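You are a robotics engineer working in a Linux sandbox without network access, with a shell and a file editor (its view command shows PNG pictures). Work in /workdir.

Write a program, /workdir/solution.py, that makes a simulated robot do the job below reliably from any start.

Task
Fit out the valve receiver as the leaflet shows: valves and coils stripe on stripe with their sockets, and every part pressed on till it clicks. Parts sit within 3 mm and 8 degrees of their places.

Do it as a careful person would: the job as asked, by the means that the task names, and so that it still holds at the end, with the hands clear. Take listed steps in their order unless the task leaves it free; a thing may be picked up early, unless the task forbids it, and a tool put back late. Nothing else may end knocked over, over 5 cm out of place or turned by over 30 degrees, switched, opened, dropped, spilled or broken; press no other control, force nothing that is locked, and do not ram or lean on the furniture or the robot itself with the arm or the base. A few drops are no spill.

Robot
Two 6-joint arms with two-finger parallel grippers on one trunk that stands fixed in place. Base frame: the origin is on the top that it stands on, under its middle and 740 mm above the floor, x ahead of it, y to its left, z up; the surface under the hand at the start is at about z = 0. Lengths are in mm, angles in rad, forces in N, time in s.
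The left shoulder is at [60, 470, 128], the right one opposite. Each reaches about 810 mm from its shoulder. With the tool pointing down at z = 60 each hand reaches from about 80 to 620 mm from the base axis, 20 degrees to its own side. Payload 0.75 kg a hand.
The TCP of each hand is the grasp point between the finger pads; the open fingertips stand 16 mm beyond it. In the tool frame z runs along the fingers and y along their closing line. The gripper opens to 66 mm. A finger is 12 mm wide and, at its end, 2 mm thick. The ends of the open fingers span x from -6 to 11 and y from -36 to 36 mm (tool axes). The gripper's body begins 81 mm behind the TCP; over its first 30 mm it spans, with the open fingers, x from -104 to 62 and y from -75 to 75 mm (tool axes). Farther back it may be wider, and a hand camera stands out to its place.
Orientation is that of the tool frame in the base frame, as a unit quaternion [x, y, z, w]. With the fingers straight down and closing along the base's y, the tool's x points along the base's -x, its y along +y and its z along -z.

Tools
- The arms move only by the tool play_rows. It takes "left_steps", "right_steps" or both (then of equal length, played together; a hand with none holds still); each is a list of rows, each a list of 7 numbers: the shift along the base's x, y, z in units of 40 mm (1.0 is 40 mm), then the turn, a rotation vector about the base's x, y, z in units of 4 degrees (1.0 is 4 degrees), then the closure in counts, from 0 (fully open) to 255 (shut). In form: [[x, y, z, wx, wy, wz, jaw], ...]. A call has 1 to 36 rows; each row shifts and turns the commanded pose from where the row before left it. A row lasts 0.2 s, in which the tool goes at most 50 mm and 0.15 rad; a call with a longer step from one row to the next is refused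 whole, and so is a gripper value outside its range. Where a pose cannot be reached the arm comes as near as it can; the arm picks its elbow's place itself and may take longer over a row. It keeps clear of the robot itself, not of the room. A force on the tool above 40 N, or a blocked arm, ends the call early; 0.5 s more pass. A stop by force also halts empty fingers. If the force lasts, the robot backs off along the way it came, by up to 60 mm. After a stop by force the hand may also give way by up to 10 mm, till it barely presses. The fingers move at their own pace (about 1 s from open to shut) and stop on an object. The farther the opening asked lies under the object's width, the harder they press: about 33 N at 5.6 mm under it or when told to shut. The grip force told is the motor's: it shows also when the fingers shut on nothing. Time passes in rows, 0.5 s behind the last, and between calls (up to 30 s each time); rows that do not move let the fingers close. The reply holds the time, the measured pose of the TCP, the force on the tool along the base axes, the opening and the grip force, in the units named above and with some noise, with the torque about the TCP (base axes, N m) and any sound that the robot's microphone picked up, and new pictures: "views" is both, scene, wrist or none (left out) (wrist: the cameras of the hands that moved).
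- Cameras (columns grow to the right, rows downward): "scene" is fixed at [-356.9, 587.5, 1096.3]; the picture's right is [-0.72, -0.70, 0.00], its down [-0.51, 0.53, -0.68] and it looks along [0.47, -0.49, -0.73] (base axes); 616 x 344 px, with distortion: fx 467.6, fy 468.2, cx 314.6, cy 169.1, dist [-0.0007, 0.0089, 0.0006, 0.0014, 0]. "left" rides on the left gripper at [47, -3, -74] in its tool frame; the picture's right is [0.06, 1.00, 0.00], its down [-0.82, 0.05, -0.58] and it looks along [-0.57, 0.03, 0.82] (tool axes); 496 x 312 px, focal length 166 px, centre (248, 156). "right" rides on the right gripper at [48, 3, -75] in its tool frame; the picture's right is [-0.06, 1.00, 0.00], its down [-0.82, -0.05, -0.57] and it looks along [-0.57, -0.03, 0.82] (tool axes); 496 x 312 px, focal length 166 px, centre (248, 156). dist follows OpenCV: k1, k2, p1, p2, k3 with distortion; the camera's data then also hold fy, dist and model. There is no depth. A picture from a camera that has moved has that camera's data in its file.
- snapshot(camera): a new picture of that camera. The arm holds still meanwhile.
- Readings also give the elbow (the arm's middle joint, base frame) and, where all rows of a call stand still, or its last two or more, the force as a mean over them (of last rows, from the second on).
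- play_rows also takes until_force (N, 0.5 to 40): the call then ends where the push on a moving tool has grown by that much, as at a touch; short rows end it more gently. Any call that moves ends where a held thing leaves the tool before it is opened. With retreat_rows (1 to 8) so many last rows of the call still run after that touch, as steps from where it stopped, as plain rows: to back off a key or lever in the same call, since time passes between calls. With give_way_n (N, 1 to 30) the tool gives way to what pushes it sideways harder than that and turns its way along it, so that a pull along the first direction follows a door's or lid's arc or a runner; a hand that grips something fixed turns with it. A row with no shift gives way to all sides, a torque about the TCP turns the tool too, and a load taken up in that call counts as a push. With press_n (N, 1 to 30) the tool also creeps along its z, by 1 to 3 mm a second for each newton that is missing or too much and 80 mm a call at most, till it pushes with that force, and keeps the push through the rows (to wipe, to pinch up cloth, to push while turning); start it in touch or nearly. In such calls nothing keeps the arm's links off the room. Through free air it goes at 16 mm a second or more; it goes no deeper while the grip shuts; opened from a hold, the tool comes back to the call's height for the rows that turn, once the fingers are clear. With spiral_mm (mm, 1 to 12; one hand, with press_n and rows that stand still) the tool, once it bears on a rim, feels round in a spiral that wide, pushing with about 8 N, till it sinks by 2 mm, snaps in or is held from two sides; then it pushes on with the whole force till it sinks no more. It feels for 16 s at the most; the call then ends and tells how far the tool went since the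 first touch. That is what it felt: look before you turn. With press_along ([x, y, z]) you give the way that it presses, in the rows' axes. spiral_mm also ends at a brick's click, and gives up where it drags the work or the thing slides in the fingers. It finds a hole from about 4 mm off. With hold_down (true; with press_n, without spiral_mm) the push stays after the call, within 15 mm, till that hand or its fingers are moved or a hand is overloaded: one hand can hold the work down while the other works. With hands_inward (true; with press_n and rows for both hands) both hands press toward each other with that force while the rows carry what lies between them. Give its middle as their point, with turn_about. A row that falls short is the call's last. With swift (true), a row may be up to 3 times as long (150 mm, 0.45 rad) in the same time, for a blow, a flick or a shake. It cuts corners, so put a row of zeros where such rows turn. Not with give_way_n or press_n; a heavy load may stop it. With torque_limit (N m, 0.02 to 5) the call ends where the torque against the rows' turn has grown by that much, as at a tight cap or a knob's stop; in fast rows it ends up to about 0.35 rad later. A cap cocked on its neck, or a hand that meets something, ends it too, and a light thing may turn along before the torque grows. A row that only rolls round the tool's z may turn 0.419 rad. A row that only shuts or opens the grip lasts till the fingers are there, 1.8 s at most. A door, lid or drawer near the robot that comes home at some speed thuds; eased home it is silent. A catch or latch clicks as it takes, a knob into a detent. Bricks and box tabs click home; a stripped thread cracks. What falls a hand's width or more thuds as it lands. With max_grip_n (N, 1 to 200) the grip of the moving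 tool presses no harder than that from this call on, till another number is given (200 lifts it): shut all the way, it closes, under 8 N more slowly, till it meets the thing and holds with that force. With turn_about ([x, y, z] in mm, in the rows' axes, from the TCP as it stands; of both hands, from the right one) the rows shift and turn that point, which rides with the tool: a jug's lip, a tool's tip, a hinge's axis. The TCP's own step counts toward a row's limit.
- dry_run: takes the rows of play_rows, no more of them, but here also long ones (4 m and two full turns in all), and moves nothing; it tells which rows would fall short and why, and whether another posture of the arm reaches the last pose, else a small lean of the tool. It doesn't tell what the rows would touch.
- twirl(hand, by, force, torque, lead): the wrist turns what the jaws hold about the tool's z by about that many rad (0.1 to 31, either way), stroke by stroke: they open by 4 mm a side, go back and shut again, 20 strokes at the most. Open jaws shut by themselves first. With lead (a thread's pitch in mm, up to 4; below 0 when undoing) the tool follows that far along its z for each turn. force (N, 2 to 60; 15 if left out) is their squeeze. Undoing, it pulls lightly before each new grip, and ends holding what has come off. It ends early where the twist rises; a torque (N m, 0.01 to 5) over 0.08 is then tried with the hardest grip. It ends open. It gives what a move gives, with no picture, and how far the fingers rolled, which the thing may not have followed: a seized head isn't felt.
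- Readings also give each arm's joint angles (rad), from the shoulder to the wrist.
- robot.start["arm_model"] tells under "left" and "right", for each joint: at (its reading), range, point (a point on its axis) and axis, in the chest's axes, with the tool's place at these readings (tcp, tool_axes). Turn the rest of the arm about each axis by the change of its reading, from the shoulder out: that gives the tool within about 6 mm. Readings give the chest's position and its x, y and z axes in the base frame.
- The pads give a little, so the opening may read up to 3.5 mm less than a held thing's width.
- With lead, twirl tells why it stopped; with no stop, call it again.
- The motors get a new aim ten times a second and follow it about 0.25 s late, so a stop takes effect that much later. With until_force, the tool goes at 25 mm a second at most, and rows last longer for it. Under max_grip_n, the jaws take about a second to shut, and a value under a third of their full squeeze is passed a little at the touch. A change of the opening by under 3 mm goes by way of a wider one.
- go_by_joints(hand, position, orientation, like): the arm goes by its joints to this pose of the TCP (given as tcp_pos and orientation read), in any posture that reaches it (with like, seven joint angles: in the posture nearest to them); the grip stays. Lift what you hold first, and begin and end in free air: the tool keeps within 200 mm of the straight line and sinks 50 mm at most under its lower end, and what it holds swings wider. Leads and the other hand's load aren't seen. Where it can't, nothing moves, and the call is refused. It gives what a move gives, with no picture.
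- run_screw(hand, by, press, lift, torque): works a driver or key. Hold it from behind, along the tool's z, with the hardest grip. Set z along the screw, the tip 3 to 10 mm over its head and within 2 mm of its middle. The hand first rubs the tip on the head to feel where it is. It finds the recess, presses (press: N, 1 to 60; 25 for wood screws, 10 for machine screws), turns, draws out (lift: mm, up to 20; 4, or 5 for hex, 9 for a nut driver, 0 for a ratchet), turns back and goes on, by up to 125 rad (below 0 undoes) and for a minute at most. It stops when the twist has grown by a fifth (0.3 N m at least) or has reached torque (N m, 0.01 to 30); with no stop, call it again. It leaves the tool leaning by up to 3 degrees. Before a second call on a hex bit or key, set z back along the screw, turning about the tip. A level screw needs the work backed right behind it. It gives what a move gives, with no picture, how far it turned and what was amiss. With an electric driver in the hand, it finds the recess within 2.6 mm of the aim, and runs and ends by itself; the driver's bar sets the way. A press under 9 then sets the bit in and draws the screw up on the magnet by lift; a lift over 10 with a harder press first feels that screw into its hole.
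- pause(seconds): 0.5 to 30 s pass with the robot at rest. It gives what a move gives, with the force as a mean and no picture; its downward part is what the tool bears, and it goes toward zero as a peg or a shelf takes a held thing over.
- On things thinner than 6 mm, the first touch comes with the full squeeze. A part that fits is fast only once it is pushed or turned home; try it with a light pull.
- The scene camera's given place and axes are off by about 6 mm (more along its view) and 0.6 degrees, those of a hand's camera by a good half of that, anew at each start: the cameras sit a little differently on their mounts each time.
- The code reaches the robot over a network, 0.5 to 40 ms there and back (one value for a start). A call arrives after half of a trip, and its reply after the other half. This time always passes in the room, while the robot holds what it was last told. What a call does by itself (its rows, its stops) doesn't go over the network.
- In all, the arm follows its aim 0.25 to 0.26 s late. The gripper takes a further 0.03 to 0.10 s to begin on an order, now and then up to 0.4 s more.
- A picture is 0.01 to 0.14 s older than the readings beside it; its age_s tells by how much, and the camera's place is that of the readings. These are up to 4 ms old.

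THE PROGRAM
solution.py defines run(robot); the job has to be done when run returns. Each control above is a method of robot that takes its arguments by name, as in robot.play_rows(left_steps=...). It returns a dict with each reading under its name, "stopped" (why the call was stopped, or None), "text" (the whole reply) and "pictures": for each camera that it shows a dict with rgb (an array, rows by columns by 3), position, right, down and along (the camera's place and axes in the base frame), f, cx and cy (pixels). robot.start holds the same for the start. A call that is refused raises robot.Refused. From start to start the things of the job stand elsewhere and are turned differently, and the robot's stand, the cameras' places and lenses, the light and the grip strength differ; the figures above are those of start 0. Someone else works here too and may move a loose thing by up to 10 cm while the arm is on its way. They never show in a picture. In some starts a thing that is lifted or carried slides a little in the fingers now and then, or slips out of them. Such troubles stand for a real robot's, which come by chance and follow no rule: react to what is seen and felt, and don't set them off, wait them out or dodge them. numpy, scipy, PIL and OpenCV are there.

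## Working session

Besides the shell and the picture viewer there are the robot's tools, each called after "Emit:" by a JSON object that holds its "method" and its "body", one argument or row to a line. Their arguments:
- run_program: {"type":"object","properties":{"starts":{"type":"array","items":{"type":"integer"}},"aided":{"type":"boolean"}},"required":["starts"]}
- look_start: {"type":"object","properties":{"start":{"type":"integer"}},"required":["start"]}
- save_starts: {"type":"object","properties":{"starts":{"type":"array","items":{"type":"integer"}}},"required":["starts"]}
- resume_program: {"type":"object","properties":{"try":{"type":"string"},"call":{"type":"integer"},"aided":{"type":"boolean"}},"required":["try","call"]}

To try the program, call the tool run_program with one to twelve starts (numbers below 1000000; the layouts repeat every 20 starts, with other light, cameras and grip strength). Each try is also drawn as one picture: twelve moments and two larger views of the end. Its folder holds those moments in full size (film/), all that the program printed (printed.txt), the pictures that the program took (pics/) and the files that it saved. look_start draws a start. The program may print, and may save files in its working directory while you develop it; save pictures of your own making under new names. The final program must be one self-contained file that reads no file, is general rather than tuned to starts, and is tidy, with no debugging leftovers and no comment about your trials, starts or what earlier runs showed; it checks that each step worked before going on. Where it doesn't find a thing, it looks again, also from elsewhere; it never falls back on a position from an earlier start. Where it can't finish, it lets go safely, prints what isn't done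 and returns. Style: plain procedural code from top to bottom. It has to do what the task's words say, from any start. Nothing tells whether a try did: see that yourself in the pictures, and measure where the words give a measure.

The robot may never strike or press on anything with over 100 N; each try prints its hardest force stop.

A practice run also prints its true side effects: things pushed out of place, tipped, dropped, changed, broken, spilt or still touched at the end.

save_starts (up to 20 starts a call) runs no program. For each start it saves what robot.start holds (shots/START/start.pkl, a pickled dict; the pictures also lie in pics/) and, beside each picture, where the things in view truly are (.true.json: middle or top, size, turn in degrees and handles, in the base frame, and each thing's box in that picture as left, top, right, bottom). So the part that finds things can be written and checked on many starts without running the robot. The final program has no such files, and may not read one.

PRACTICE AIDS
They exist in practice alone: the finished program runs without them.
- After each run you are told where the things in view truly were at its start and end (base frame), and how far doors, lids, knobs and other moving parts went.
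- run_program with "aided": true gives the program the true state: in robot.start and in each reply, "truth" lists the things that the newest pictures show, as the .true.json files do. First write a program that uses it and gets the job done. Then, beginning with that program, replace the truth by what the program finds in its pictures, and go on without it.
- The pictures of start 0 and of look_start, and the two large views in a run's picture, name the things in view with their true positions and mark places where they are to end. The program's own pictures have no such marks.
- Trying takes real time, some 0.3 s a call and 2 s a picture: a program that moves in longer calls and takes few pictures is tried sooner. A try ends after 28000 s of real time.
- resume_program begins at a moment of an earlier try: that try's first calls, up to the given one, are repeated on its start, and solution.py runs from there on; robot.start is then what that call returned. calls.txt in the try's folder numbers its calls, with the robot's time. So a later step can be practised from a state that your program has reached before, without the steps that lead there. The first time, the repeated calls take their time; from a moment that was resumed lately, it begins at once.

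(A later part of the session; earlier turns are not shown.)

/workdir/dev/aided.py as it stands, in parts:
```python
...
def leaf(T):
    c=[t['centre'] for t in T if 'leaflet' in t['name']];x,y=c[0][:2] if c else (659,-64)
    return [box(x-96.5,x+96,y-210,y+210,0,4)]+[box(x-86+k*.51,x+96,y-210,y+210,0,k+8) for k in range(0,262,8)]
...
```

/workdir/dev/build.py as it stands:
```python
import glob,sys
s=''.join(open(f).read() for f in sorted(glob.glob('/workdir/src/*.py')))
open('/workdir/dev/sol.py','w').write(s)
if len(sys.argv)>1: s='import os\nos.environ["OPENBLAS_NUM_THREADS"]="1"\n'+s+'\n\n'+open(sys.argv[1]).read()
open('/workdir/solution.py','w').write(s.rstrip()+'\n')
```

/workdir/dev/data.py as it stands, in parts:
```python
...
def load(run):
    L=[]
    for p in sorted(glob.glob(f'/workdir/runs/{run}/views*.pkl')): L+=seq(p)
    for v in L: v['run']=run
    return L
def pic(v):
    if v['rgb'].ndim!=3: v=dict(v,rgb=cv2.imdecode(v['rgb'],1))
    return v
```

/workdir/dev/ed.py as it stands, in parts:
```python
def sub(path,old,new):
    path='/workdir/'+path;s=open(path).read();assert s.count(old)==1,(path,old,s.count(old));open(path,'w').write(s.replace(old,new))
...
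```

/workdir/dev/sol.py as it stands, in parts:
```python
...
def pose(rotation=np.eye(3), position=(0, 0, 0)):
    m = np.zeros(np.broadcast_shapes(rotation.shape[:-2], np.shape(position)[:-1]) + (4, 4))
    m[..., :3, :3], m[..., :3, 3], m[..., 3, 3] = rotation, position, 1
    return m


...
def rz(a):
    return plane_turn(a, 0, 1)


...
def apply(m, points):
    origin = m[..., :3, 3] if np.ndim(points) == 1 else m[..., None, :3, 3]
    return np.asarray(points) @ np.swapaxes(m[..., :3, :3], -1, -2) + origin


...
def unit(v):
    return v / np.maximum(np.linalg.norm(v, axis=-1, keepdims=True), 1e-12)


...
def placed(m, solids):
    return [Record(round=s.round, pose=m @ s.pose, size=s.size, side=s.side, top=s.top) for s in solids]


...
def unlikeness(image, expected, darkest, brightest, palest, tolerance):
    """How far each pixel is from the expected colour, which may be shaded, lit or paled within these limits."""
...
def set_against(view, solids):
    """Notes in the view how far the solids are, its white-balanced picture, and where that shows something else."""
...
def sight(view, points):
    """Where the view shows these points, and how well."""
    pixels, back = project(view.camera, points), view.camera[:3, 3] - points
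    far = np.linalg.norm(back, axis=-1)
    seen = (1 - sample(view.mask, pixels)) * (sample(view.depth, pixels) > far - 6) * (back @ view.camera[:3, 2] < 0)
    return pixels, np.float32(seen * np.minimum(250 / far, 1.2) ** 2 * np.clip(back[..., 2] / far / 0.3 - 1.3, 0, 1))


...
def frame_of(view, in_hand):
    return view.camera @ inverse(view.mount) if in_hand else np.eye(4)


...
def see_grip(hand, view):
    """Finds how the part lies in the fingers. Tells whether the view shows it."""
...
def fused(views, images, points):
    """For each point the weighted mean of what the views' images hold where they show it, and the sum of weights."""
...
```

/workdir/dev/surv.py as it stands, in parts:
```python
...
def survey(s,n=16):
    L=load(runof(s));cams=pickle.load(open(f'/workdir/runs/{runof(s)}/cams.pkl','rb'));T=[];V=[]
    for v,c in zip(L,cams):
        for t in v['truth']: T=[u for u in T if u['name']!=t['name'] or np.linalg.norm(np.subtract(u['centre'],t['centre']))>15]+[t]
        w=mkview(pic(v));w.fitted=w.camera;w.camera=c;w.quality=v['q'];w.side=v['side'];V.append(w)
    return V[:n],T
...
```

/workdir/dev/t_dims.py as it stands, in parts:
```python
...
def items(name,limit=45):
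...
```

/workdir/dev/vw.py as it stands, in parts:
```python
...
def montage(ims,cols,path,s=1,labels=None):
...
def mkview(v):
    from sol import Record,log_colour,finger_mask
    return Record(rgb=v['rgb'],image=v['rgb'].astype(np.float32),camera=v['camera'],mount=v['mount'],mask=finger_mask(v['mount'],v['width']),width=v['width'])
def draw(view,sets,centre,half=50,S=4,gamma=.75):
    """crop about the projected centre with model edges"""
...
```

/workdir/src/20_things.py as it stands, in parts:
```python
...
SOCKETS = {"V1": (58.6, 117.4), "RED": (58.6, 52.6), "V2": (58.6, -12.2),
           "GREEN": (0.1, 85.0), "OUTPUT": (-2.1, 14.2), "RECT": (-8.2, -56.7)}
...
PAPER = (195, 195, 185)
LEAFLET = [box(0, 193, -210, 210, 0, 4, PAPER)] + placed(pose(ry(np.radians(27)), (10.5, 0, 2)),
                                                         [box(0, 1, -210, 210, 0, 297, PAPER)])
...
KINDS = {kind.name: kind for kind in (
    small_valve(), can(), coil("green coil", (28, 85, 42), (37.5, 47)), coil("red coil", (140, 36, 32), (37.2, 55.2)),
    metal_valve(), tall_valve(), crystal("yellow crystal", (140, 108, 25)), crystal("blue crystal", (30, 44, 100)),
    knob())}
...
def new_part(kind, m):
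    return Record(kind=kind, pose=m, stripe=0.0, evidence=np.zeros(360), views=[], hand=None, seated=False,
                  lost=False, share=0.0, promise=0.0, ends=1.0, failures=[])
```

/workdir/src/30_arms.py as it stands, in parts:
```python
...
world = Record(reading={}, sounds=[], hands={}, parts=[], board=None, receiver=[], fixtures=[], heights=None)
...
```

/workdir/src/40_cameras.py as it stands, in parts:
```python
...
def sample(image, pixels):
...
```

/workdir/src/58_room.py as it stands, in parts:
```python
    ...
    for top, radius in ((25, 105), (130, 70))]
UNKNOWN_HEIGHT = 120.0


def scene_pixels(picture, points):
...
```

```bash
cd /workdir; ls runs; wc -l runs/014*/notes.txt; cat dev/surv.py dev/data.py dev/vw.py dev/ed.py | cut -c1-260; grep -h -A14 "hover" runs/014_start2/notes.txt | grep -v "true held" | cut -c1-150 | head -90
```

```text
002_start0
003_start0
003_start1
003_start2
004_start2
005_start19
005_start2
006_start19
006_start2
007_start2
008_start2
009_start2
010_start2
011_start2
012_start2
013_start2
014_start0
014_start19
014_start2
014_start9
015_start20
015_start21
015_start22
015_start23
015_start24
015_start25
015_start26
015_start27
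015_start28
015_start29
016_start30
016_start31
016_start32
016_start33
016_start34
016_start35
016_start36
016_start37
016_start38
016_start39
   997 runs/014_start0/notes.txt
   537 runs/014_start19/notes.txt
   621 runs/014_start2/notes.txt
   240 runs/014_start9/notes.txt
  2395 total
from data import *
import sol as S, os
SHORT={'small valve':'sv','tall valve':'tv','black metal valve':'mv','red coil':'rc','green coil':'gc','blue crystal':'bx','yellow crystal':'yx','screening can':'can','fluted knob':'kn'}
S.world.board=S.shift(374,-64,0);RECEIVER=S.world.receiver=S.placed(S.world.board,S.receiver_solids())
def runof(s): return ('015' if s<30 else '016')+'_start%d'%s
def survey(s,n=16):
    L=load(runof(s));cams=pickle.load(open(f'/workdir/runs/{runof(s)}/cams.pkl','rb'));T=[];V=[]
    for v,c in zip(L,cams):
        for t in v['truth']: T=[u for u in T if u['name']!=t['name'] or np.linalg.norm(np.subtract(u['centre'],t['centre']))>15]+[t]
        w=mkview(pic(v));w.fitted=w.camera;w.camera=c;w.quality=v['q'];w.side=v['side'];V.append(w)
    return V[:n],T
def start(s): return pickle.load(open(f'/workdir/runs/{runof(s)}/start.pkl','rb'))
import sys,glob,pickle,numpy as np,cv2
sys.path.insert(0,'/workdir/dev')
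from vw import *
np.set_printoptions(precision=1,suppress=True,linewidth=200)
def load(run):
    L=[]
    for p in sorted(glob.glob(f'/workdir/runs/{run}/views*.pkl')): L+=seq(p)
    for v in L: v['run']=run
    return L
def pic(v):
    if v['rgb'].ndim!=3: v=dict(v,rgb=cv2.imdecode(v['rgb'],1))
    return v
import sys,pickle,numpy as np,cv2
sys.path.insert(0,'/workdir/dev')
def seq(p):
    f=open(p,'rb');L=[]
    while True:
        try: L.append(pickle.load(f))
        except (EOFError,pickle.UnpicklingError): return L
def views(run): return seq(f'/workdir/runs/{run}/views.pkl')
def montage(ims,cols,path,s=1,labels=None):
    out=[]
    for j,im in enumerate(ims):
        im=cv2.resize(np.ascontiguousarray(im[:,:,::-1]),None,fx=s,fy=s,interpolation=cv2.INTER_CUBIC)
        if labels: cv2.putText(im,str(labels[j]),(3,14),0,0.45,(0,255,255),1)
        out.append(im)
    H=max(o.shape[0] for o in out);W=max(o.shape[1] for o in out)
    out=[cv2.copyMakeBorder(o,0,H-o.shape[0],0,W-o.shape[1],0) for o in out]
    while len(out)%cols: out.append(np.zeros_like(out[0]))
    cv2.imwrite(path,np.vstack([np.hstack(out[i:i+cols]) for i in range(0,len(out),cols)]))
def virtual(v,c,half=60,n=300,up=(0,0,1)):
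    """undistorted crop looking at c, half mm wide"""
    cam=v['camera'];o=cam[:3,3];z=np.array(c,float)-o;d=np.linalg.norm(z);z/=d
    u=np.array(up,float)
    if abs(u@z)>.97: u=-cam[:3,1]
    x=np.cross(z,u);x/=np.linalg.norm(x);y=np.cross(z,x)
    g=(np.arange(n)-n/2+.5)*2*half/n
    P=np.array(c)+g[None,:,None]*x+g[:,None,None]*y
    p=(P-o)@cam[:3,:3];uv=(p[...,:2]/np.maximum(p[...,2:],1e-3)*166+[247.5,155.5]).astype(np.float32)
    return cv2.remap(v['rgb'],uv,None,cv2.INTER_CUBIC),P
def mkview(v):
    from sol import Record,log_colour,finger_mask
    return Record(rgb=v['rgb'],image=v['rgb'].astype(np.float32),camera=v['camera'],mount=v['mount'],mask=finger_mask(v['mount'],v['width']),width=v['width'])
def draw(view,sets,centre,half=50,S=4,gamma=.75):
    """crop about the projected centre with model edges"""
    from sol import model_edges,project
    c=np.rint(project(view.camera,np.array(centre,float)));x0,y0=c-half
    A=np.array([[S,0,-x0*S],[0,S,-y0*S]],float);im=cv2.warpAffine(view.rgb,A,(2*half*S,2*half*S),flags=cv2.INTER_CUBIC)
    im=(255*(im/255.)**gamma).astype(np.uint8)
    for own,others,col in sets:
        e=model_edges(own,others,view.camera,view.mask,2.5)
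        for p in project(view.camera,e.points): cv2.circle(im,tuple(int(round(t)) for t in A[:,:2]@p+A[:,2]),1,col,-1)
    return im
def plot(series,title='',w=620,h=200):
    im=np.full((h,w,3),255,np.uint8)
    for k,(y,col) in enumerate(series):
        y=np.asarray(y,float);lo,hi=y.min(),y.max()+1e-9;p=np.c_[np.linspace(8,w-8,len(y)),h-8-(y-lo)/(hi-lo)*(h-30)].astype(np.int32)
        cv2.polylines(im,[p],False,col,1,cv2.LINE_AA);[cv2.circle(im,tuple(map(int,x)),2,col,-1) for x in p];cv2.putText(im,'%.2f..%.2f'%(lo,hi),(90+170*k,14),0,.45,col)
    cv2.putText(im,title,(3,14),0,.45,(0,0,0));return im
def sub(path,old,new):
    path='/workdir/'+path;s=open(path).read();assert s.count(old)==1,(path,old,s.count(old));open(path,'w').write(s.replace(old,new))
def between(path,a,b,new):
    path='/workdir/'+path;s=open(path).read();i=s.index(a);j=s.index(b,i+1) if b else len(s);open(path,'w').write(s[:i]+new+s[j:])
63 113 hover 0.38 0.22 [52.7 1.8 30.1] [-0.93 -0.03 -0.37] 0.22
64 114 swoop [15.1 -11.0 -25.4] [-9.5 5.5 -129.2]
65 115 swoop [15.3 -11.7 -28.1] [-9.7 5.2 -129.1]
66 116 swoop [15.2 -12.0 -31.1] [-9.5 5.3 -129.0]
67 119 swoop [14.1 -13.4 -54.7] [-9.3 5.7 -128.4]
68 122 swoop [0.9 -9.2 -66.7] [-2.2 -2.7 -45.8]
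68 122 slide [-1.4 4.2 82.0] [-9.90 5.70 -1.80]
69 124 sink [3.0 -9.1 -8.3]
70 125 sink [2.6 -8.1 -8.0]
71 126 wiggle [-1.4 -2.7 11.2] [-2.1 2.7 45.6] [11.30 -7.00 11.10] 1.87 []
72 128 wiggle [-1.5 -2.7 11.2] [-2.6 3.0 45.5] [10.70 -6.00 15.00] 7.81 []
73 130 wiggle [-1.7 -2.6 11.3] [-4.1 2.5 45.5] [11.00 -7.10 17.30] 13.89 []
74 131 wiggle [-1.6 -1.7 10.8] [-4.1 2.7 46.2] [10.00 -6.00 21.00] 19.44 []
76 132 pressed [] 0.26 [-0.6 -1.1 11.2] [0.02 0.04 1.00]
--
78 134 hover 0.29 0.28 [52.3 1.7 29.6] [-0.93 -0.03 -0.36] 0.14
79 135 swoop [4.7 -10.9 -8.0] [-2.4 -2.5 -46.1]
80 136 swoop [6.2 -9.6 -10.1] [-3.2 -2.7 -46.3]
81 137 swoop [9.4 -9.7 -36.9] [-2.5 -2.3 -47.0]
82 137 swoop [10.5 -9.3 -47.9] [-2.6 -2.3 -47.4]
83 138 swoop [11.6 -8.9 -58.7] [-2.4 -2.5 -47.8]
83 138 slide [-12.3 3.6 74.1] [14.20 -7.70 0.60]
84 140 sink [14.9 -9.8 -17.0]
85 141 sink [14.5 -9.4 -7.1]
86 142 sink [14.0 -8.7 -7.1]
87 144 wiggle [-13.8 0.4 13.8] [-1.8 2.6 47.7] [5.50 -3.00 17.20] 5.40 []
88 145 wiggle [-14.3 1.0 14.1] [-2.7 2.5 47.9] [6.10 -1.20 18.50] 11.65 []
89 147 wiggle [-14.0 0.8 14.1] [-3.6 2.5 48.1] [6.40 -1.30 23.10] 17.65 []
91 148 pressed [] 0.27 [-13.7 2.1 14.6] [0.05 0.01 1.00]
--
93 149 hover 0.31 0.27 [52.3 0.5 28.9] [-0.94 -0.01 -0.35] 0.15
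94 150 swoop [12.9 -10.7 -5.9] [-2.8 -1.7 -45.6]
95 151 swoop [15.3 -11.0 -25.7] [-2.9 -2.1 -46.2]
96 152 swoop [17.0 -10.6 -35.3] [-3.2 -2.2 -46.5]
97 153 swoop [18.1 -10.9 -47.5] [-2.9 -1.9 -46.8]
98 154 swoop [20.0 -11.3 -60.8] [-2.8 -1.8 -47.2]
98 154 slide [-20.4 6.8 76.0] [10.30 -7.00 -1.00]
99 155 sink [22.6 -12.0 -18.0]
100 156 sink [21.7 -10.6 -3.7]
101 158 wiggle [-22.9 3.1 10.6] [-0.5 2.1 47.1] [7.40 -1.40 12.40] 5.80 []
102 160 wiggle [-23.9 2.7 10.5] [-1.7 1.9 47.3] [5.80 -2.20 14.90] 11.67 []
103 161 wiggle [-27.8 3.4 -0.4] [-1.3 1.7 46.8] [6.00 -1.70 12.80] 6.80 []
104 163 wiggle [-27.8 3.1 -0.6] [-2.0 1.8 46.7] [5.20 -1.40 14.50] 12.57 []
105 164 wiggle [-30.1 2.6 -1.6] [-2.8 1.7 46.6] [1.80 -1.30 18.80] 17.59 []
--
204 339 hover 0.28 0.30 [23.0 -0.3 22.4] [-0.72 0.00 -0.69] 3.10
205 342 swoop [-1.1 0.7 -15.8] [0.4 0.4 0.2]
206 343 swoop [0.5 -0.6 -9.9] [0.5 0.5 -0.4]
207 345 sink [0.6 -0.8 -7.4]
208 346 sink [-0.6 -1.0 -3.8]
209 346 !! play_rows None snap
209 348 wiggle [-0.3 0.1 1.9] [-1.1 -1.4 -1.3] [5.50 -2.90 -2.70] -2.88 [snap]
211 348 pressed [snap] 0.29 [-0.5 1.6 2.3] [-0.00 0.01 1.00]
213 352 STEP 2 screening can
213 352 choice screening can 1.97 left (469,194,75 h-60 l32 r0) 50.03
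215 358 seen 0.60 [0.3 3.3 -2.0] [1.8 0.8 -0.0] stripe 0.00 0.00
217 360 pick open 66.00 share 0.49 pose [471.1 194.9 7.5] [0.02 -0.02 1.00]
218 362 swoop [0.1 0.5 -9.3] [-0.0 -0.2 0.0]
219 363 sink [0.1 -0.1 -0.5]
--
226 371 hover 0.45 0.62 [27.8 -0.2 57.2] [-0.46 -0.00 -0.89] 0.00
227 373 swoop [-0.2 -0.4 -11.0] [0.1 -0.0 -0.1]
228 375 slide [-0.8 -0.7 69.1] [5.80 -7.40 1.60]
229 376 slide [-2.1 1.5 40.0] [0.70 -0.40 2.60]
230 377 slide [1.4 1.6 20.4] [-0.80 4.00 -0.70]
231 379 sink [0.2 -1.4 -2.2]
232 379 !! play_rows None snap
232 380 wiggle [-2.0 0.6 1.0] [-0.4 -0.3 -0.6] [2.60 -1.90 -4.10] -3.19 [snap]
234 381 pressed [snap] 0.62 [-0.3 0.7 0.6] [-0.04 0.01 1.00]
236 384 STEP 3 screening can
236 384 choice screening can 3.60 left (408,131,73 h-129 l42 r0) 49.77
238 391 seen 0.55 [-0.1 2.0 -0.7] [1.4 -0.7 -0.0] stripe 0.00 0.00
240 392 pick open 66.00 share 0.47 pose [406.7 130.4 9.1] [-0.02 -0.02 1.00]
241 394 swoop [-1.9 0.6 -20.9] [0.4 1.2 -0.5]
--
268 436 hover 0.46 0.53 [32.1 -0.3 52.6] [-0.53 0.00 -0.85] 0.00
269 438 swoop [1.9 -1.0 -10.0] [-0.2 0.2 -0.0]
270 440 swoop [-0.2 1.4 -7.1] [-0.3 0.0 0.2]
271 442 swoop [0.7 0.7 -9.4] [-0.1 0.2 -0.2]
272 444 swoop [0.8 -1.4 -6.3] [-0.4 0.3 -0.1]
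273 446 swoop [-0.2 0.5 -4.6] [0.1 0.1 0.1]
274 447 slide [1.8 -3.2 58.3] [1.20 1.50 2.30]
275 449 slide [0.2 -1.9 26.0] [0.80 0.40 1.50]
276 450 sink [0.8 1.1 -1.0]
277 451 wiggle [-1.6 -1.4 3.1] [0.1 -0.2 -0.3] [1.10 1.40 2.40] 0.11 []
278 451 !! play_rows None snap
278 453 wiggle [0.8 0.6 1.4] [0.8 -1.2 -0.3] [5.80 6.60 9.60] 4.42 [snap]
280 454 pressed [snap] 0.56 [-0.3 -0.0 0.1] [-0.03 -0.02 1.00]
282 457 STEP 4 red coil
--
```

```bash
cd /workdir; for s in 0 2 9 19; do echo "== $s"; grep -h -E "STEP|pressed|LOST|!!|down|END|Error" runs/014_start$s/notes.txt | grep -v "true held" | cut -c1-110 | awk '{$1="";print}' | head -70; done | sed 's/play_rows None//' | cut -c1-100 | head -190
```

```text
== 0
 56 STEP 0 small valve
 68 LOST small valve [579.2 180.6 12.2]
 97 LOST small valve [579.2 182.5 10.7]
 128 LOST small valve [579.4 182.8 11.1]
 152 LOST small valve [579.6 181.5 10.1]
 182 LOST small valve [579.5 181.8 10.6]
 212 LOST small valve [579.1 183.0 12.1]
 237 LOST small valve [579.5 183.1 10.8]
 262 LOST small valve [579.2 181.8 9.6]
 291 LOST small valve [579.0 183.6 11.3]
 319 LOST small valve [578.5 183.5 10.2]
 346 LOST small valve [578.5 182.6 10.8]
 374 LOST small valve [579.4 183.0 11.6]
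 399 LOST small valve [579.3 182.4 9.9]
 424 LOST small valve [579.8 180.8 10.1]
 446 STEP 1 small valve
 455 LOST small valve [579.2 183.2 11.3]
 480 LOST small valve [579.6 182.1 9.8]
 510 LOST small valve [579.4 182.4 11.1]
 534 LOST small valve [579.1 182.0 10.6]
 559 LOST small valve [579.9 181.0 9.3]
 589 LOST small valve [578.3 183.1 11.6]
 617 LOST small valve [578.6 183.6 9.8]
 645 LOST small valve [578.8 183.3 10.6]
 673 LOST small valve [579.6 183.5 11.5]
 698 LOST small valve [579.3 180.9 10.3]
 728 LOST small valve [579.1 183.7 11.1]
 752 LOST small valve [579.9 182.5 10.5]
 782 LOST small valve [579.2 183.0 11.7]
 808 LOST small valve [579.0 183.3 10.2]
 825 STEP 2 screening can
 859 !!  snap
 862 pressed [snap] 0.49 [-0.6 0.3 0.6] [0.01 -0.00 1.00]
 865 STEP 3 screening can
 900 pressed [] 0.49 [2.5 0.1 18.1] [0.03 -0.00 1.00]
 921 pressed [] 0.50 [0.5 -1.3 18.2] [0.04 -0.00 1.00]
 940 pressed [] 0.52 [-2.8 -0.3 18.6] [0.05 -0.01 1.00]
 957 down [-1.4 -0.2 3.0] [-0.2 1.1 0.9]
 1000 pressed [] 0.36 [-1.1 -0.2 16.7] [-0.05 -0.11 0.99]
 1022 pressed [] 0.27 [4.6 6.7 12.2] [-0.01 -0.03 1.00]
 1042 pressed [] 0.40 [3.1 5.5 17.6] [0.00 0.03 1.00]
 1052 down [0.1 4.2 3.2] [0.9 0.3 -0.6]
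 1089 pressed [] 0.40 [-2.1 -1.0 17.7] [0.00 -0.01 1.00]
 1109 pressed [] 0.45 [2.6 2.2 18.2] [-0.02 -0.02 1.00]
 1131 pressed [] 0.35 [4.5 4.8 18.2] [0.00 -0.00 1.00]
 1142 down [-1.2 3.9 5.4] [1.1 0.5 -0.5]
 1177 pressed [] 0.36 [-4.0 -0.9 19.4] [-0.01 -0.02 1.00]
 1195 pressed [] 0.48 [-1.6 2.6 17.9] [-0.01 -0.00 1.00]
 1213 pressed [] 0.42 [-1.2 1.8 17.6] [0.01 0.02 1.00]
 1224 down [1.2 6.9 3.0] [0.6 0.4 -0.5]
 1262 pressed [] 0.44 [-1.3 -0.1 17.8] [0.00 -0.01 1.00]
 1286 pressed [] 0.35 [6.7 3.8 16.9] [0.01 0.01 1.00]
 1307 pressed [] 0.41 [3.7 5.8 17.0] [-0.02 -0.02 1.00]
 1318 down [0.8 4.6 3.2] [1.1 -0.4 -0.4]
 1349 pressed [] 0.37 [0.1 2.8 19.7] [0.00 0.00 1.00]
 1367 pressed [] 0.45 [3.5 1.0 18.1] [-0.01 0.00 1.00]
 1391 pressed [] 0.47 [-0.6 2.8 17.9] [0.01 0.01 1.00]
 1402 down [2.0 4.2 2.9] [0.7 0.2 -0.7]
 1443 pressed [] 0.42 [0.3 -3.1 16.9] [0.02 0.02 1.00]
 1465 pressed [] 0.48 [3.2 0.4 18.4] [-0.01 -0.01 1.00]
 1483 pressed [] 0.47 [2.3 3.4 18.1] [0.01 0.00 1.00]
 1494 down [0.5 6.0 3.4] [1.4 -0.4 -0.2]
 1529 pressed [] 0.47 [1.7 1.7 18.5] [0.00 0.01 1.00]
 1554 pressed [] 0.19 [1.8 3.8 1.1] [-0.03 -0.05 1.00]
 1557 STEP 4 red coil
 1596 down [-1.3 0.6 1.1] [0.3 -0.7 0.7]
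 1611 LOST red coil [258.7 170.6 9.0]
 1668 down [3.7 -1.5 1.3] [0.3 -1.0 -0.5]
 1682 LOST red coil [263.7 168.5 9.0]
 1739 down [4.9 -2.5 1.1] [0.6 -1.0 -1.0]
== 2
 80 down [-0.4 0.9 6.9] [0.2 0.3 0.7]
 83 STEP 0 small valve
 132 pressed [] 0.26 [-0.6 -1.1 11.2] [0.02 0.04 1.00]
 148 pressed [] 0.27 [-13.7 2.1 14.6] [0.05 0.01 1.00]
 165 pressed [] 0.31 [-24.4 6.2 -0.7] [-0.04 -0.04 1.00]
 168 STEP 1 small valve
 174 LOST small valve [267.5 202.7 24.6]
 218 down [-0.8 0.4 0.3] [-0.1 -0.2 0.1]
 247 down [-0.6 -2.6 1.6] [-0.8 1.0 1.5]
 260 LOST small valve [259.4 147.4 9.0]
 311 down [-1.5 -2.1 2.4] [-0.1 0.7 1.3]
 346 !!  snap
 348 pressed [snap] 0.29 [-0.5 1.6 2.3] [-0.00 0.01 1.00]
 352 STEP 2 screening can
 379 !!  snap
 381 pressed [snap] 0.62 [-0.3 0.7 0.6] [-0.04 0.01 1.00]
 384 STEP 3 screening can
 409 down [2.5 1.8 0.2] [-0.1 -0.0 0.2]
 451 !!  snap
 454 pressed [snap] 0.56 [-0.3 -0.0 0.1] [-0.03 -0.02 1.00]
 457 STEP 4 red coil
 486 down [0.7 1.4 1.3] [0.9 0.2 -0.6]
 522 !!  snap
 523 !!  pop
 524 pressed [snap pop] 0.29 [-0.0 0.1 14.3] [-0.03 -0.02 1.00]
 527 STEP 5 green coil
 532 LOST green coil [410.0 -366.1 17.0]
 592 down [5.9 3.4 1.6] [-0.7 -0.9 1.3]
 604 LOST green coil [515.9 -376.6 0.0]
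 652 down [-1.1 1.2 0.5] [0.4 -0.2 0.7]
 664 LOST green coil [508.9 -378.8 0.0]
 685 !! play_rows stopped in row 14 (right hand): the force on the tool passed its limit at 40 N (th
 696 !! play_rows stopped in row 5 (right hand): the arm was blocked (hand on something outside); th
 702 !! play_rows stopped in row 1 (right hand): the arm was blocked (hand on something outside); th
 716 !! play_rows stopped in row 4 (right hand): the arm was blocked (hand on something outside); th
 726 !! play_rows stopped in row 4 (right hand): the force on the tool passed its limit at 40 N (the
 728 !! play_rows stopped in row 17 (right hand): the arm was blocked (hand on something outside); t
 738 LOST green coil [644.9 -658.3 14.0]
 741 !! play_rows stopped in row 3 (right hand): the force on the tool passed its limit at 40 N (the
 762 STEP 6 tall valve
 768 LOST tall valve [139.6 40.9 0.0]
 816 down [-3.4 0.1 0.9] [-0.0 1.3 1.1]
 836 LOST tall valve [254.1 148.7 10.8]
 900 pressed [] 0.15 [-15.6 22.3 8.9] [0.13 0.10 0.99]
 927 pressed [] 0.09 [-2.8 1.6 -1.1] [-0.02 -0.02 1.00]
 930 STEP 7 black metal valve
 962 pressed [] 0.53 [1.8 0.5 -1.4] [-0.04 -0.03 1.00]
 965 STEP 8 yellow crystal
 968 LOST yellow crystal [535.5 -302.3 0.5]
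 1028 !!  snap
 1030 pressed [snap] 0.38 [6.8 0.8 2.6] [-0.05 -0.01 1.00]
 1033 STEP 9 blue crystal
 1092 pressed [] 0.40 [6.2 5.5 10.0] [-0.15 -0.02 0.99]
 1105 pressed [] 0.39 [3.8 4.2 9.5] [-0.02 -0.02 1.00]
 1121 pressed [] 0.43 [4.5 3.8 9.3] [-0.02 -0.01 1.00]
 1131 down [0.2 -1.3 -0.1] [-0.4 0.1 0.1]
 1141 STEP 10 fluted knob
 1180 pressed [] 0.53 [0.6 0.8 9.5] [-0.23 0.40 0.89]
 1189 !! play_rows stopped in row 4 (left hand): the force on the tool passed its limit at 40 N (the
 1194 pressed [snap] 0.63 [11.1 -17.4 22.9] [-0.19 0.34 0.92]
 1197 STEP 11 fluted knob
 1224 !!  snap
 1226 pressed [snap] 0.65 [1.3 0.6 1.7] [0.01 -0.01 1.00]
 1231 END
== 9
 49 STEP 0 small valve
 97 pressed [] 0.12 [0.7 -0.6 4.2] [-0.01 0.01 1.00]
 114 pressed [] 0.11 [-7.1 4.5 20.1] [0.07 -0.01 1.00]
 128 pressed [] 0.12 [-13.5 10.6 16.7] [0.06 -0.01 1.00]
 142 down [0.1 -0.4 -1.3] [0.1 -0.2 -0.3]
 156 LOST small valve [460.1 169.6 9.0]
 222 down [5.3 -3.2 0.8] [-0.2 -1.3 -0.6]
 236 LOST small valve [465.3 166.8 9.0]
 287 down [0.3 -0.4 -0.0] [-0.2 -0.1 0.1]
 327 !!  snap
 330 pressed [snap] 0.27 [-0.0 1.6 1.1] [-0.02 -0.01 1.00]
 333 STEP 1 small valve
 368 down [2.1 3.7 3.9] [1.0 -0.6 -0.1]
 392 down [1.8 3.5 3.4] [1.2 -0.2 -0.2]
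 424 down [-1.8 5.3 4.4] [0.8 1.4 -1.8]
 438 LOST small valve [178.2 -154.7 0.0]
 RuntimeError("no place for the " + hand.held.kind.name)
 no place for the small valve
 484 END
== 19
 72 down [3.1 3.3 -0.9] [1.3 -0.4 -0.4]
 74 STEP 0 small valve
 109 !!  snap
 111 pressed [snap] 0.15 [0.5 -0.2 6.6] [-0.01 0.00 1.00]
 115 STEP 1 small valve
 121 LOST small valve [320.3 320.1 17.0]
 169 down [-0.7 -1.4 0.4] [-0.1 0.2 -0.5]
 214 pressed [] 0.21 [3.1 -3.7 15.1] [-0.06 0.03 1.00]
 230 pressed [] 0.26 [-1.0 1.0 10.4] [-0.04 0.05 1.00]
 253 pressed [] 0.23 [-3.2 4.6 2.8] [-0.02 0.01 1.00]
 262 down [2.7 -0.6 2.6] [-0.3 -0.8 -0.5]
 293 !!  snap
 296 pressed [snap] 0.22 [-1.3 2.3 1.3] [-0.01 -0.02 1.00]
 298 STEP 2 screening can
 334 !!  snap
 336 pressed [snap] 0.47 [-0.5 0.9 0.9] [0.02 -0.01 1.00]
 338 STEP 3 screening can
 371 !! play_rows stopped in row 4 (left hand): the force on the tool passed its limit at 46 N (the 
 373 pressed [] 0.25 [10.9 12.3 36.6] [0.42 -0.08 0.90]
 391 !! play_rows stopped in row 5 (left hand): the force on the tool passed its limit at 44 N (the 
 394 pressed [] 0.26 [11.7 -13.4 43.5] [-0.07 0.05 1.00]
 411 pressed [] 0.28 [5.7 -7.0 43.6] [-0.04 0.05 1.00]
 422 down [-0.8 0.9 -0.1] [-0.4 -0.1 0.2]
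 430 LOST screening can [149.2 227.4 21.0]
 482 !!  pop
 483 !! play_rows stopped in row 5 (left hand): the force on the tool passed its limit at 40 N (the 
 486 pressed [pop] 0.41 [5.2 2.2 -17.6] [0.30 0.00 0.95]
 489 STEP 4 red coil
 520 !!  snap
 523 pressed [snap] 0.31 [0.6 -0.1 0.9] [-0.03 -0.03 1.00]
 526 STEP 5 green coil
 533 LOST green coil [508.8 -282.6 24.5]
 565 LOST green coil [509.2 -282.5 24.2]
```

```bash
cd /workdir; python3 dev/build.py; cat > dev/t_same.py <<'E'
from surv import *
ims=[];L=[]
for s in range(20,40):
    V,T=survey(s)
    xs,ys=np.meshgrid(np.arange(470,280,-1.),np.arange(90,-220,-1.),indexing='ij');P=np.dstack([xs,ys,0*xs+59.2])
    tot=0;w=0
    for v in V:
        S.set_against(v,RECEIVER+S.TABLE);px,wo=S.sight(v,P);wo=wo**4;tot=tot+S.sample(v.balanced,px)*wo[...,None];w=w+wo
    ims.append(np.clip(tot/(w[...,None]+1e-9)*1.3,0,255).astype(np.uint8))
montage(ims,5,'/workdir/v/same.png',1,list(range(20,40)))
E
cd dev; python3 t_same.py
```

```text
(no output)
```

View /workdir/v/same.png

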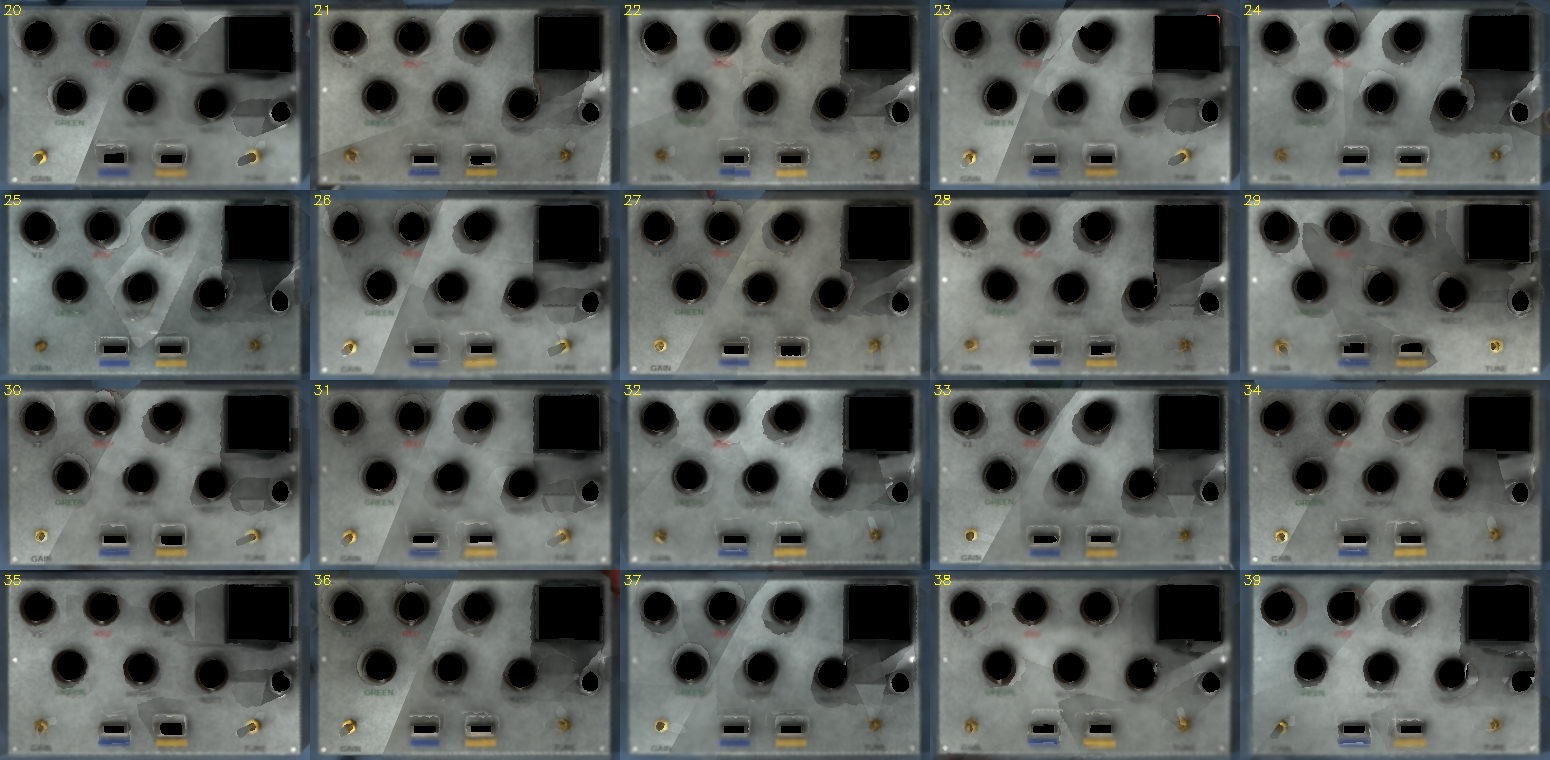

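```bash
cd /workdir/dev; cat > t_same.py <<'E'
from surv import *
ims=[];L=[];LF=[]
for s in range(20,40):
    V,T=survey(s);row=[]
    for v in V: S.set_against(v,RECEIVER+S.TABLE)
    for x,y in S.SOCKETS.values():
        xs,ys=np.meshgrid(np.arange(24,-24,-1.)+x+374,np.arange(24,-24,-1.)+y-64,indexing='ij');P=np.dstack([xs,ys,0*xs+74.2]);tot=0;w=0
        for v in V:
            px,wo=S.sight(v,P);wo=wo**4;tot=tot+S.sample(v.balanced,px)*wo[...,None];w=w+wo
        row.append(np.clip(tot/(w[...,None]+1e-9)*1.8,0,255).astype(np.uint8))
    ims.append(np.hstack(row))
    if s<26:
        c=[t for t in T if 'leaflet' in t['name']][0];print(c)
        LF+=[v.rgb for v in sorted(V,key=lambda v:-S.sight(v,np.array([[580,c['centre'][1]+d,20] for d in(-210,0,210)]))[1].sum())[:1]]
montage(ims,5,'/workdir/v/same.png',1,list(range(20,40)))
montage(LF,3,'/workdir/v/leaf.png',1)
E
python3 t_same.py
```

```text
{'name': 'receiver leaflet', 'centre': [668.0, -28.0, 133.0], 'size': [420.0, 193.0, 265.0], 'yaw': -90.0, 'tilt': 0, 'foot_top_z': [0.0, 265.0]}
{'name': 'receiver leaflet', 'centre': [652.0, -91.0, 133.0], 'size': [420.0, 193.0, 265.0], 'yaw': -89.0, 'tilt': 0, 'foot_top_z': [0.0, 265.0]}
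{'name': 'receiver leaflet', 'centre': [656.0, -56.0, 133.0], 'size': [420.0, 193.0, 265.0], 'yaw': -89.0, 'tilt': 0, 'foot_top_z': [0.0, 265.0]}
{'name': 'receiver leaflet', 'centre': [666.0, -81.0, 133.0], 'size': [420.0, 193.0, 265.0], 'yaw': -91.0, 'tilt': 0, 'foot_top_z': [0.0, 265.0]}
{'name': 'receiver leaflet', 'centre': [668.0, -89.0, 133.0], 'size': [420.0, 193.0, 265.0], 'yaw': -89.0, 'tilt': 0, 'foot_top_z': [0.0, 265.0]}
{'name': 'receiver leaflet', 'centre': [659.0, -64.0, 133.0], 'size': [420.0, 193.0, 265.0], 'yaw': -90.0, 'tilt': 0, 'foot_top_z': [0.0, 265.0]}
```

View /workdir/v/same.png

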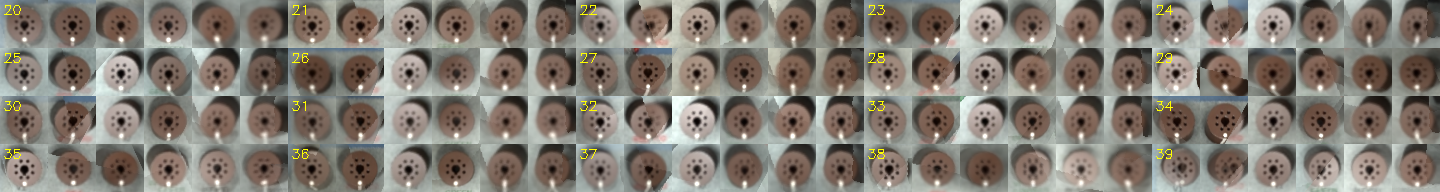

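View /workdir/v/leaf.png

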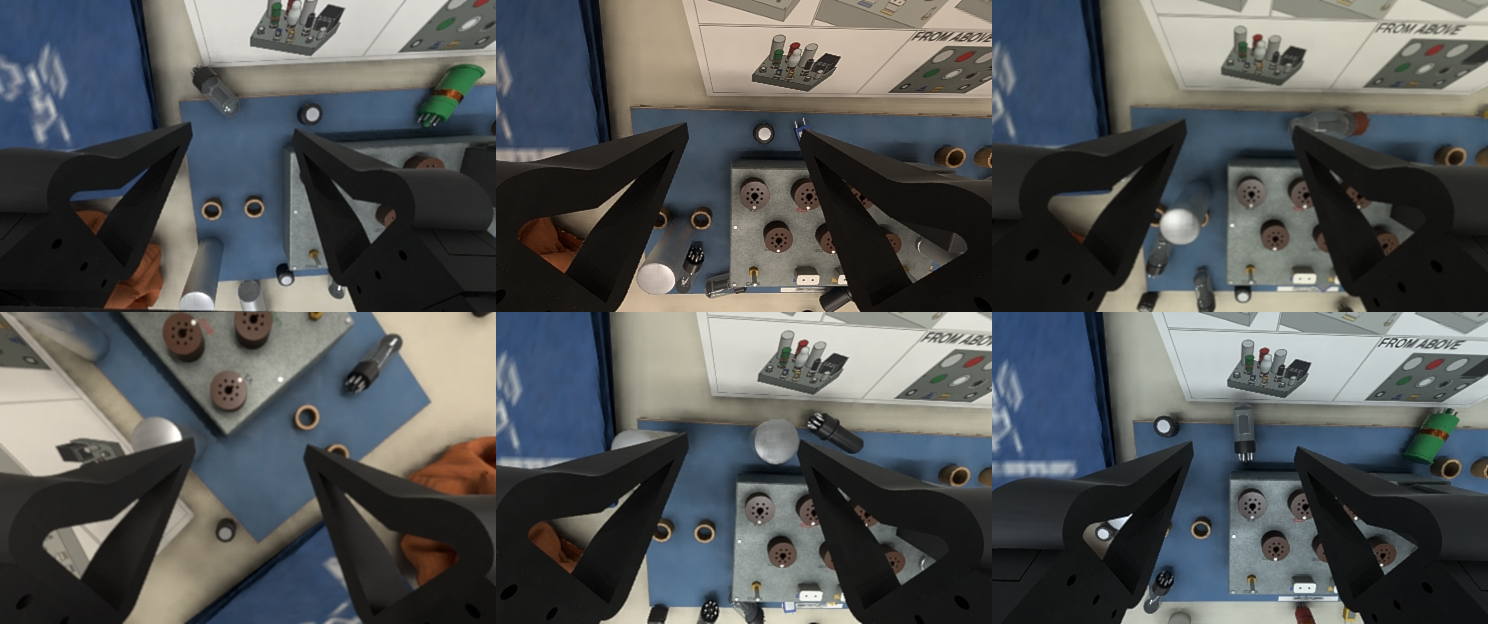

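```bash
cd /workdir; cat >> src/58_room.py <<'E'



def find_leaflet(views):
    """The pose behind the receiver at which the views show paper just within the leaflet's outline, and not round it."""
    sheet = [apply(LEAFLET[1].pose, [(0, y * sign, z) for z in range(-140, -20, 10) for sign in (-1, 1)])
             for y in (203, 217)]
    inside, outside = (np.vstack([rim, [(x, y, 3) for y in range(-200, 201, 20)]]) for rim, x in zip(sheet, (6, -7)))
    offsets = np.dstack(np.meshgrid(np.arange(-30, 31, 3), np.arange(-LEAFLET_PLAY, LEAFLET_PLAY, 4), [0])).reshape(-1, 3)
    poses = (world.board @ pose(position=offsets + LEAFLET_PLACE) @ pose(rz(np.radians([-2, 0, 2])))[:, None]).reshape(-1, 4, 4)
    paper = [np.exp(-unlikeness(view.balanced, np.array(PAPER), 0.7, 1.3, 1, 0.04))[..., None] for view in views]
    scores = fused(views, paper, apply(poses, inside))[0] - fused(views, paper, apply(poses, outside))[0]
    return poses[scores.mean((1, 2)).argmax()], scores.mean((1, 2)).max()
E
python3 - <<'E'
import sys;sys.path.insert(0,'/workdir/dev')
from ed import *
sub('src/58_room.py','UNKNOWN_HEIGHT = 120.0\n','UNKNOWN_HEIGHT = 120.0\nLEAFLET_PLACE, LEAFLET_PLAY = np.array([190, 0, 0]), 70\n')
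E
python3 dev/build.py; cat > dev/t_leaf.py <<'E'
from surv import *
import time
for s in range(20,40):
    V,T=survey(s)
    for v in V: S.set_against(v,RECEIVER+S.TABLE)
    c=[t for t in T if 'leaflet' in t['name']][0];t0=time.time()
    m,sc=S.find_leaflet(V);e=S.apply(m,np.array([96.5,0,0]))-c['centre']
    P=S.apply(m@S.LEAFLET[1].pose,[(0,y,z) for y in(-203,203) for z in range(-140,-60,10)]+[(0,y,-143) for y in range(-200,200,20)]);col,w=S.fused(V,[v.balanced for v in V],P)
    print(s,e[:2],'%.1f %.1f %.2f %.1fs'%(np.degrees(np.arctan2(m[1,0],m[0,0])),c['yaw']+90,sc,time.time()-t0),np.median((col*((w+.4)/(w+1e-6))[:,None])[w>.3],0))
E
cd dev; python3 t_leaf.py
```

```text
20 [1.5 2. ] 0.0 0.0 0.48 0.6s [168.2 165.1 158.3]
21 [2.5 1. ] 0.0 1.0 0.35 0.6s [156.  151.  138.4]
22 [ 1.5 -2. ] 0.0 1.0 0.38 0.5s [151.1 146.9 137.9]
23 [ 0.4 -0.4] -2.0 -1.0 0.44 0.5s [157.7 153.7 146.5]
24 [ 1.5 -1. ] 0.0 1.0 0.47 0.5s [154.8 152.7 144.9]
25 [-1.5  2. ] 0.0 0.0 0.38 0.6s [140.  141.3 135.6]
26 [ 1.4 -0.4] -2.0 0.0 0.39 0.5s [149.8 146.5 139. ]
27 [1.5 2. ] 0.0 0.0 0.32 0.5s [159.1 155.6 145. ]
28 [1.5 0. ] 0.0 0.0 0.35 0.5s [145.1 141.3 132.1]
29 [-0.5  3. ] 0.0 0.0 0.33 0.5s [143.2 136.5 124.1]
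30 [1.5 2. ] 0.0 0.0 0.41 0.5s [153.4 149.7 142.4]
31 [-1.5  2. ] 0.0 0.0 0.39 0.6s [146.1 143.7 135.9]
32 [-1.5  2. ] 0.0 0.0 0.44 0.6s [149.2 147.8 141.2]
33 [1.5 6. ] 0.0 0.0 0.45 0.6s [147.3 144.4 136.9]
34 [ 3.5 -1. ] 0.0 0.0 0.40 0.6s [159.7 155.5 145.2]
35 [-1.5 -2. ] 0.0 0.0 0.50 0.5s [160.2 156.7 149.1]
36 [ 0.4 -1.4] -2.0 -1.0 0.37 0.6s [161.3 155.1 142.5]
37 [1.5 6. ] 0.0 0.0 0.43 0.5s [157.  156.5 149.4]
38 [ 1.4 -5.4] -2.0 0.0 0.42 0.5s [152.2 149.8 140.9]
39 [-0.6 -2.4] -2.0 -2.0 0.38 0.5s [144.4 143.6 136.3]
```

```bash
cd /workdir; sed -i 's/^PAPER = .*/PAPER = (165, 161, 152)/' src/20_things.py; python3 dev/build.py; cat > dev/t_hand.py <<'E'
from surv import *
import collections
R=collections.defaultdict(list);ims=collections.defaultdict(list)
for run in ('014_start0','014_start2','014_start9','014_start19'):
    L=load(run)
    for i,d in enumerate(L):
        if not d['held'] or d['q']<.25: continue
        name,grip,stripe=d['held'];k=S.KINDS[name];v=mkview(pic(d));fr=S.frame_of(v,True)
        S.world.parts=[]
        for n,m,st,seated,held in d['parts']:
            if not held: S.world.parts.append(S.new_part(S.KINDS[n],m))
        p=S.new_part(k,np.eye(4));p.stripe=stripe;h=S.Record(held=p,grip=grip);p.hand=h
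        S.see_grip(h,v);c=S.apply(fr@h.grip,S.UP*k.length/2)
        T=[t for t in d['truth'] if t['name']==name]
        if not T: continue
        t=min(T,key=lambda t:np.linalg.norm(c-t['centre']));e=fr[:3,:3].T@(c-t['centre']);ray=S.unit(c-v.camera[:3,3])
        if np.linalg.norm(e)>25: continue
        along=(c-t['centre'])@ray;rest=(c-t['centre'])-along*ray
        R[name].append([along,rest@np.cross(ray,fr[:3,1]),e[1],np.degrees(np.arccos((fr@h.grip)[2,2]))-t['tilt'],p.share])
        if d['by']=='press_home': ims[name].append((draw(v,[(S.placed(fr@h.grip@S.pose(S.rz(p.stripe)),k.solids),[],(0,255,0))],S.apply(fr@h.grip,S.UP*min(25,k.length/2)),60,2),'%s %d %.1f %.2f'%(run[9:],d['n'],along,p.share)))
for n,r in R.items():
    r=np.array(r);print(n,len(r),'median',np.median(r,0).round(2),'mad',1.5*np.median(abs(r-np.median(r,0)),0),'share',np.percentile(r[:,4],[5,50,95])*100)
pickle.dump(dict(ims),open('ims.pkl','wb'))
A=[x for n,l in ims.items() for x in l[::max(1,len(l)//3)][:3]]
montage([a for a,b in A],6,'/workdir/v/a.png',1,[b for a,b in A])
E
cd dev; python3 t_hand.py
```

```text
screening can 80 median [  -0.2    1.4   -0.8 -176.8    0.7] mad [1.2 1.9 1.1 2.  0.1] share [45.7 65.6 80.1]
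red coil 20 median [0.1 0.2 0.9 0.5 0.6] mad [0.7 0.7 0.8 0.8 0.1] share [46.3 57.7 68. ]
green coil 16 median [-0.5  0.1  0.8  0.1  0.5] mad [1.3 0.7 0.8 0.8 0.1] share [37.2 45.7 57.6]
black metal valve 9 median [ 1.   0.6 -0.8 -0.   0.7] mad [1.2 1.7 0.2 2.7 0. ] share [52.  70.7 78.5]
yellow crystal 16 median [ 0.5  1.1 -0.5  3.1  0.7] mad [1.3 1.1 0.3 4.4 0.1] share [47.6 67.5 79.4]
fluted knob 22 median [-0.1 -0.1 -0.  -0.1  0.8] mad [0.6 0.8 0.7 1.  0. ] share [61.1 76.6 82.2]
small valve 49 median [-0.2  0.3 -0.1 -0.5  0.6] mad [1.4 1.2 1.5 1.5 0.1] share [26.1 61.7 68.2]
tall valve 7 median [-0.6  0.8  0.1 -0.2  0.7] mad [0.6 1.7 0.7 0.6 0.1] share [55.1 69.4 74. ]
blue crystal 13 median [-0.1  0.4  0.4  2.2  0.8] mad [1.1 0.2 0.5 3.8 0.1] share [69.6 74.8 80.9]
```

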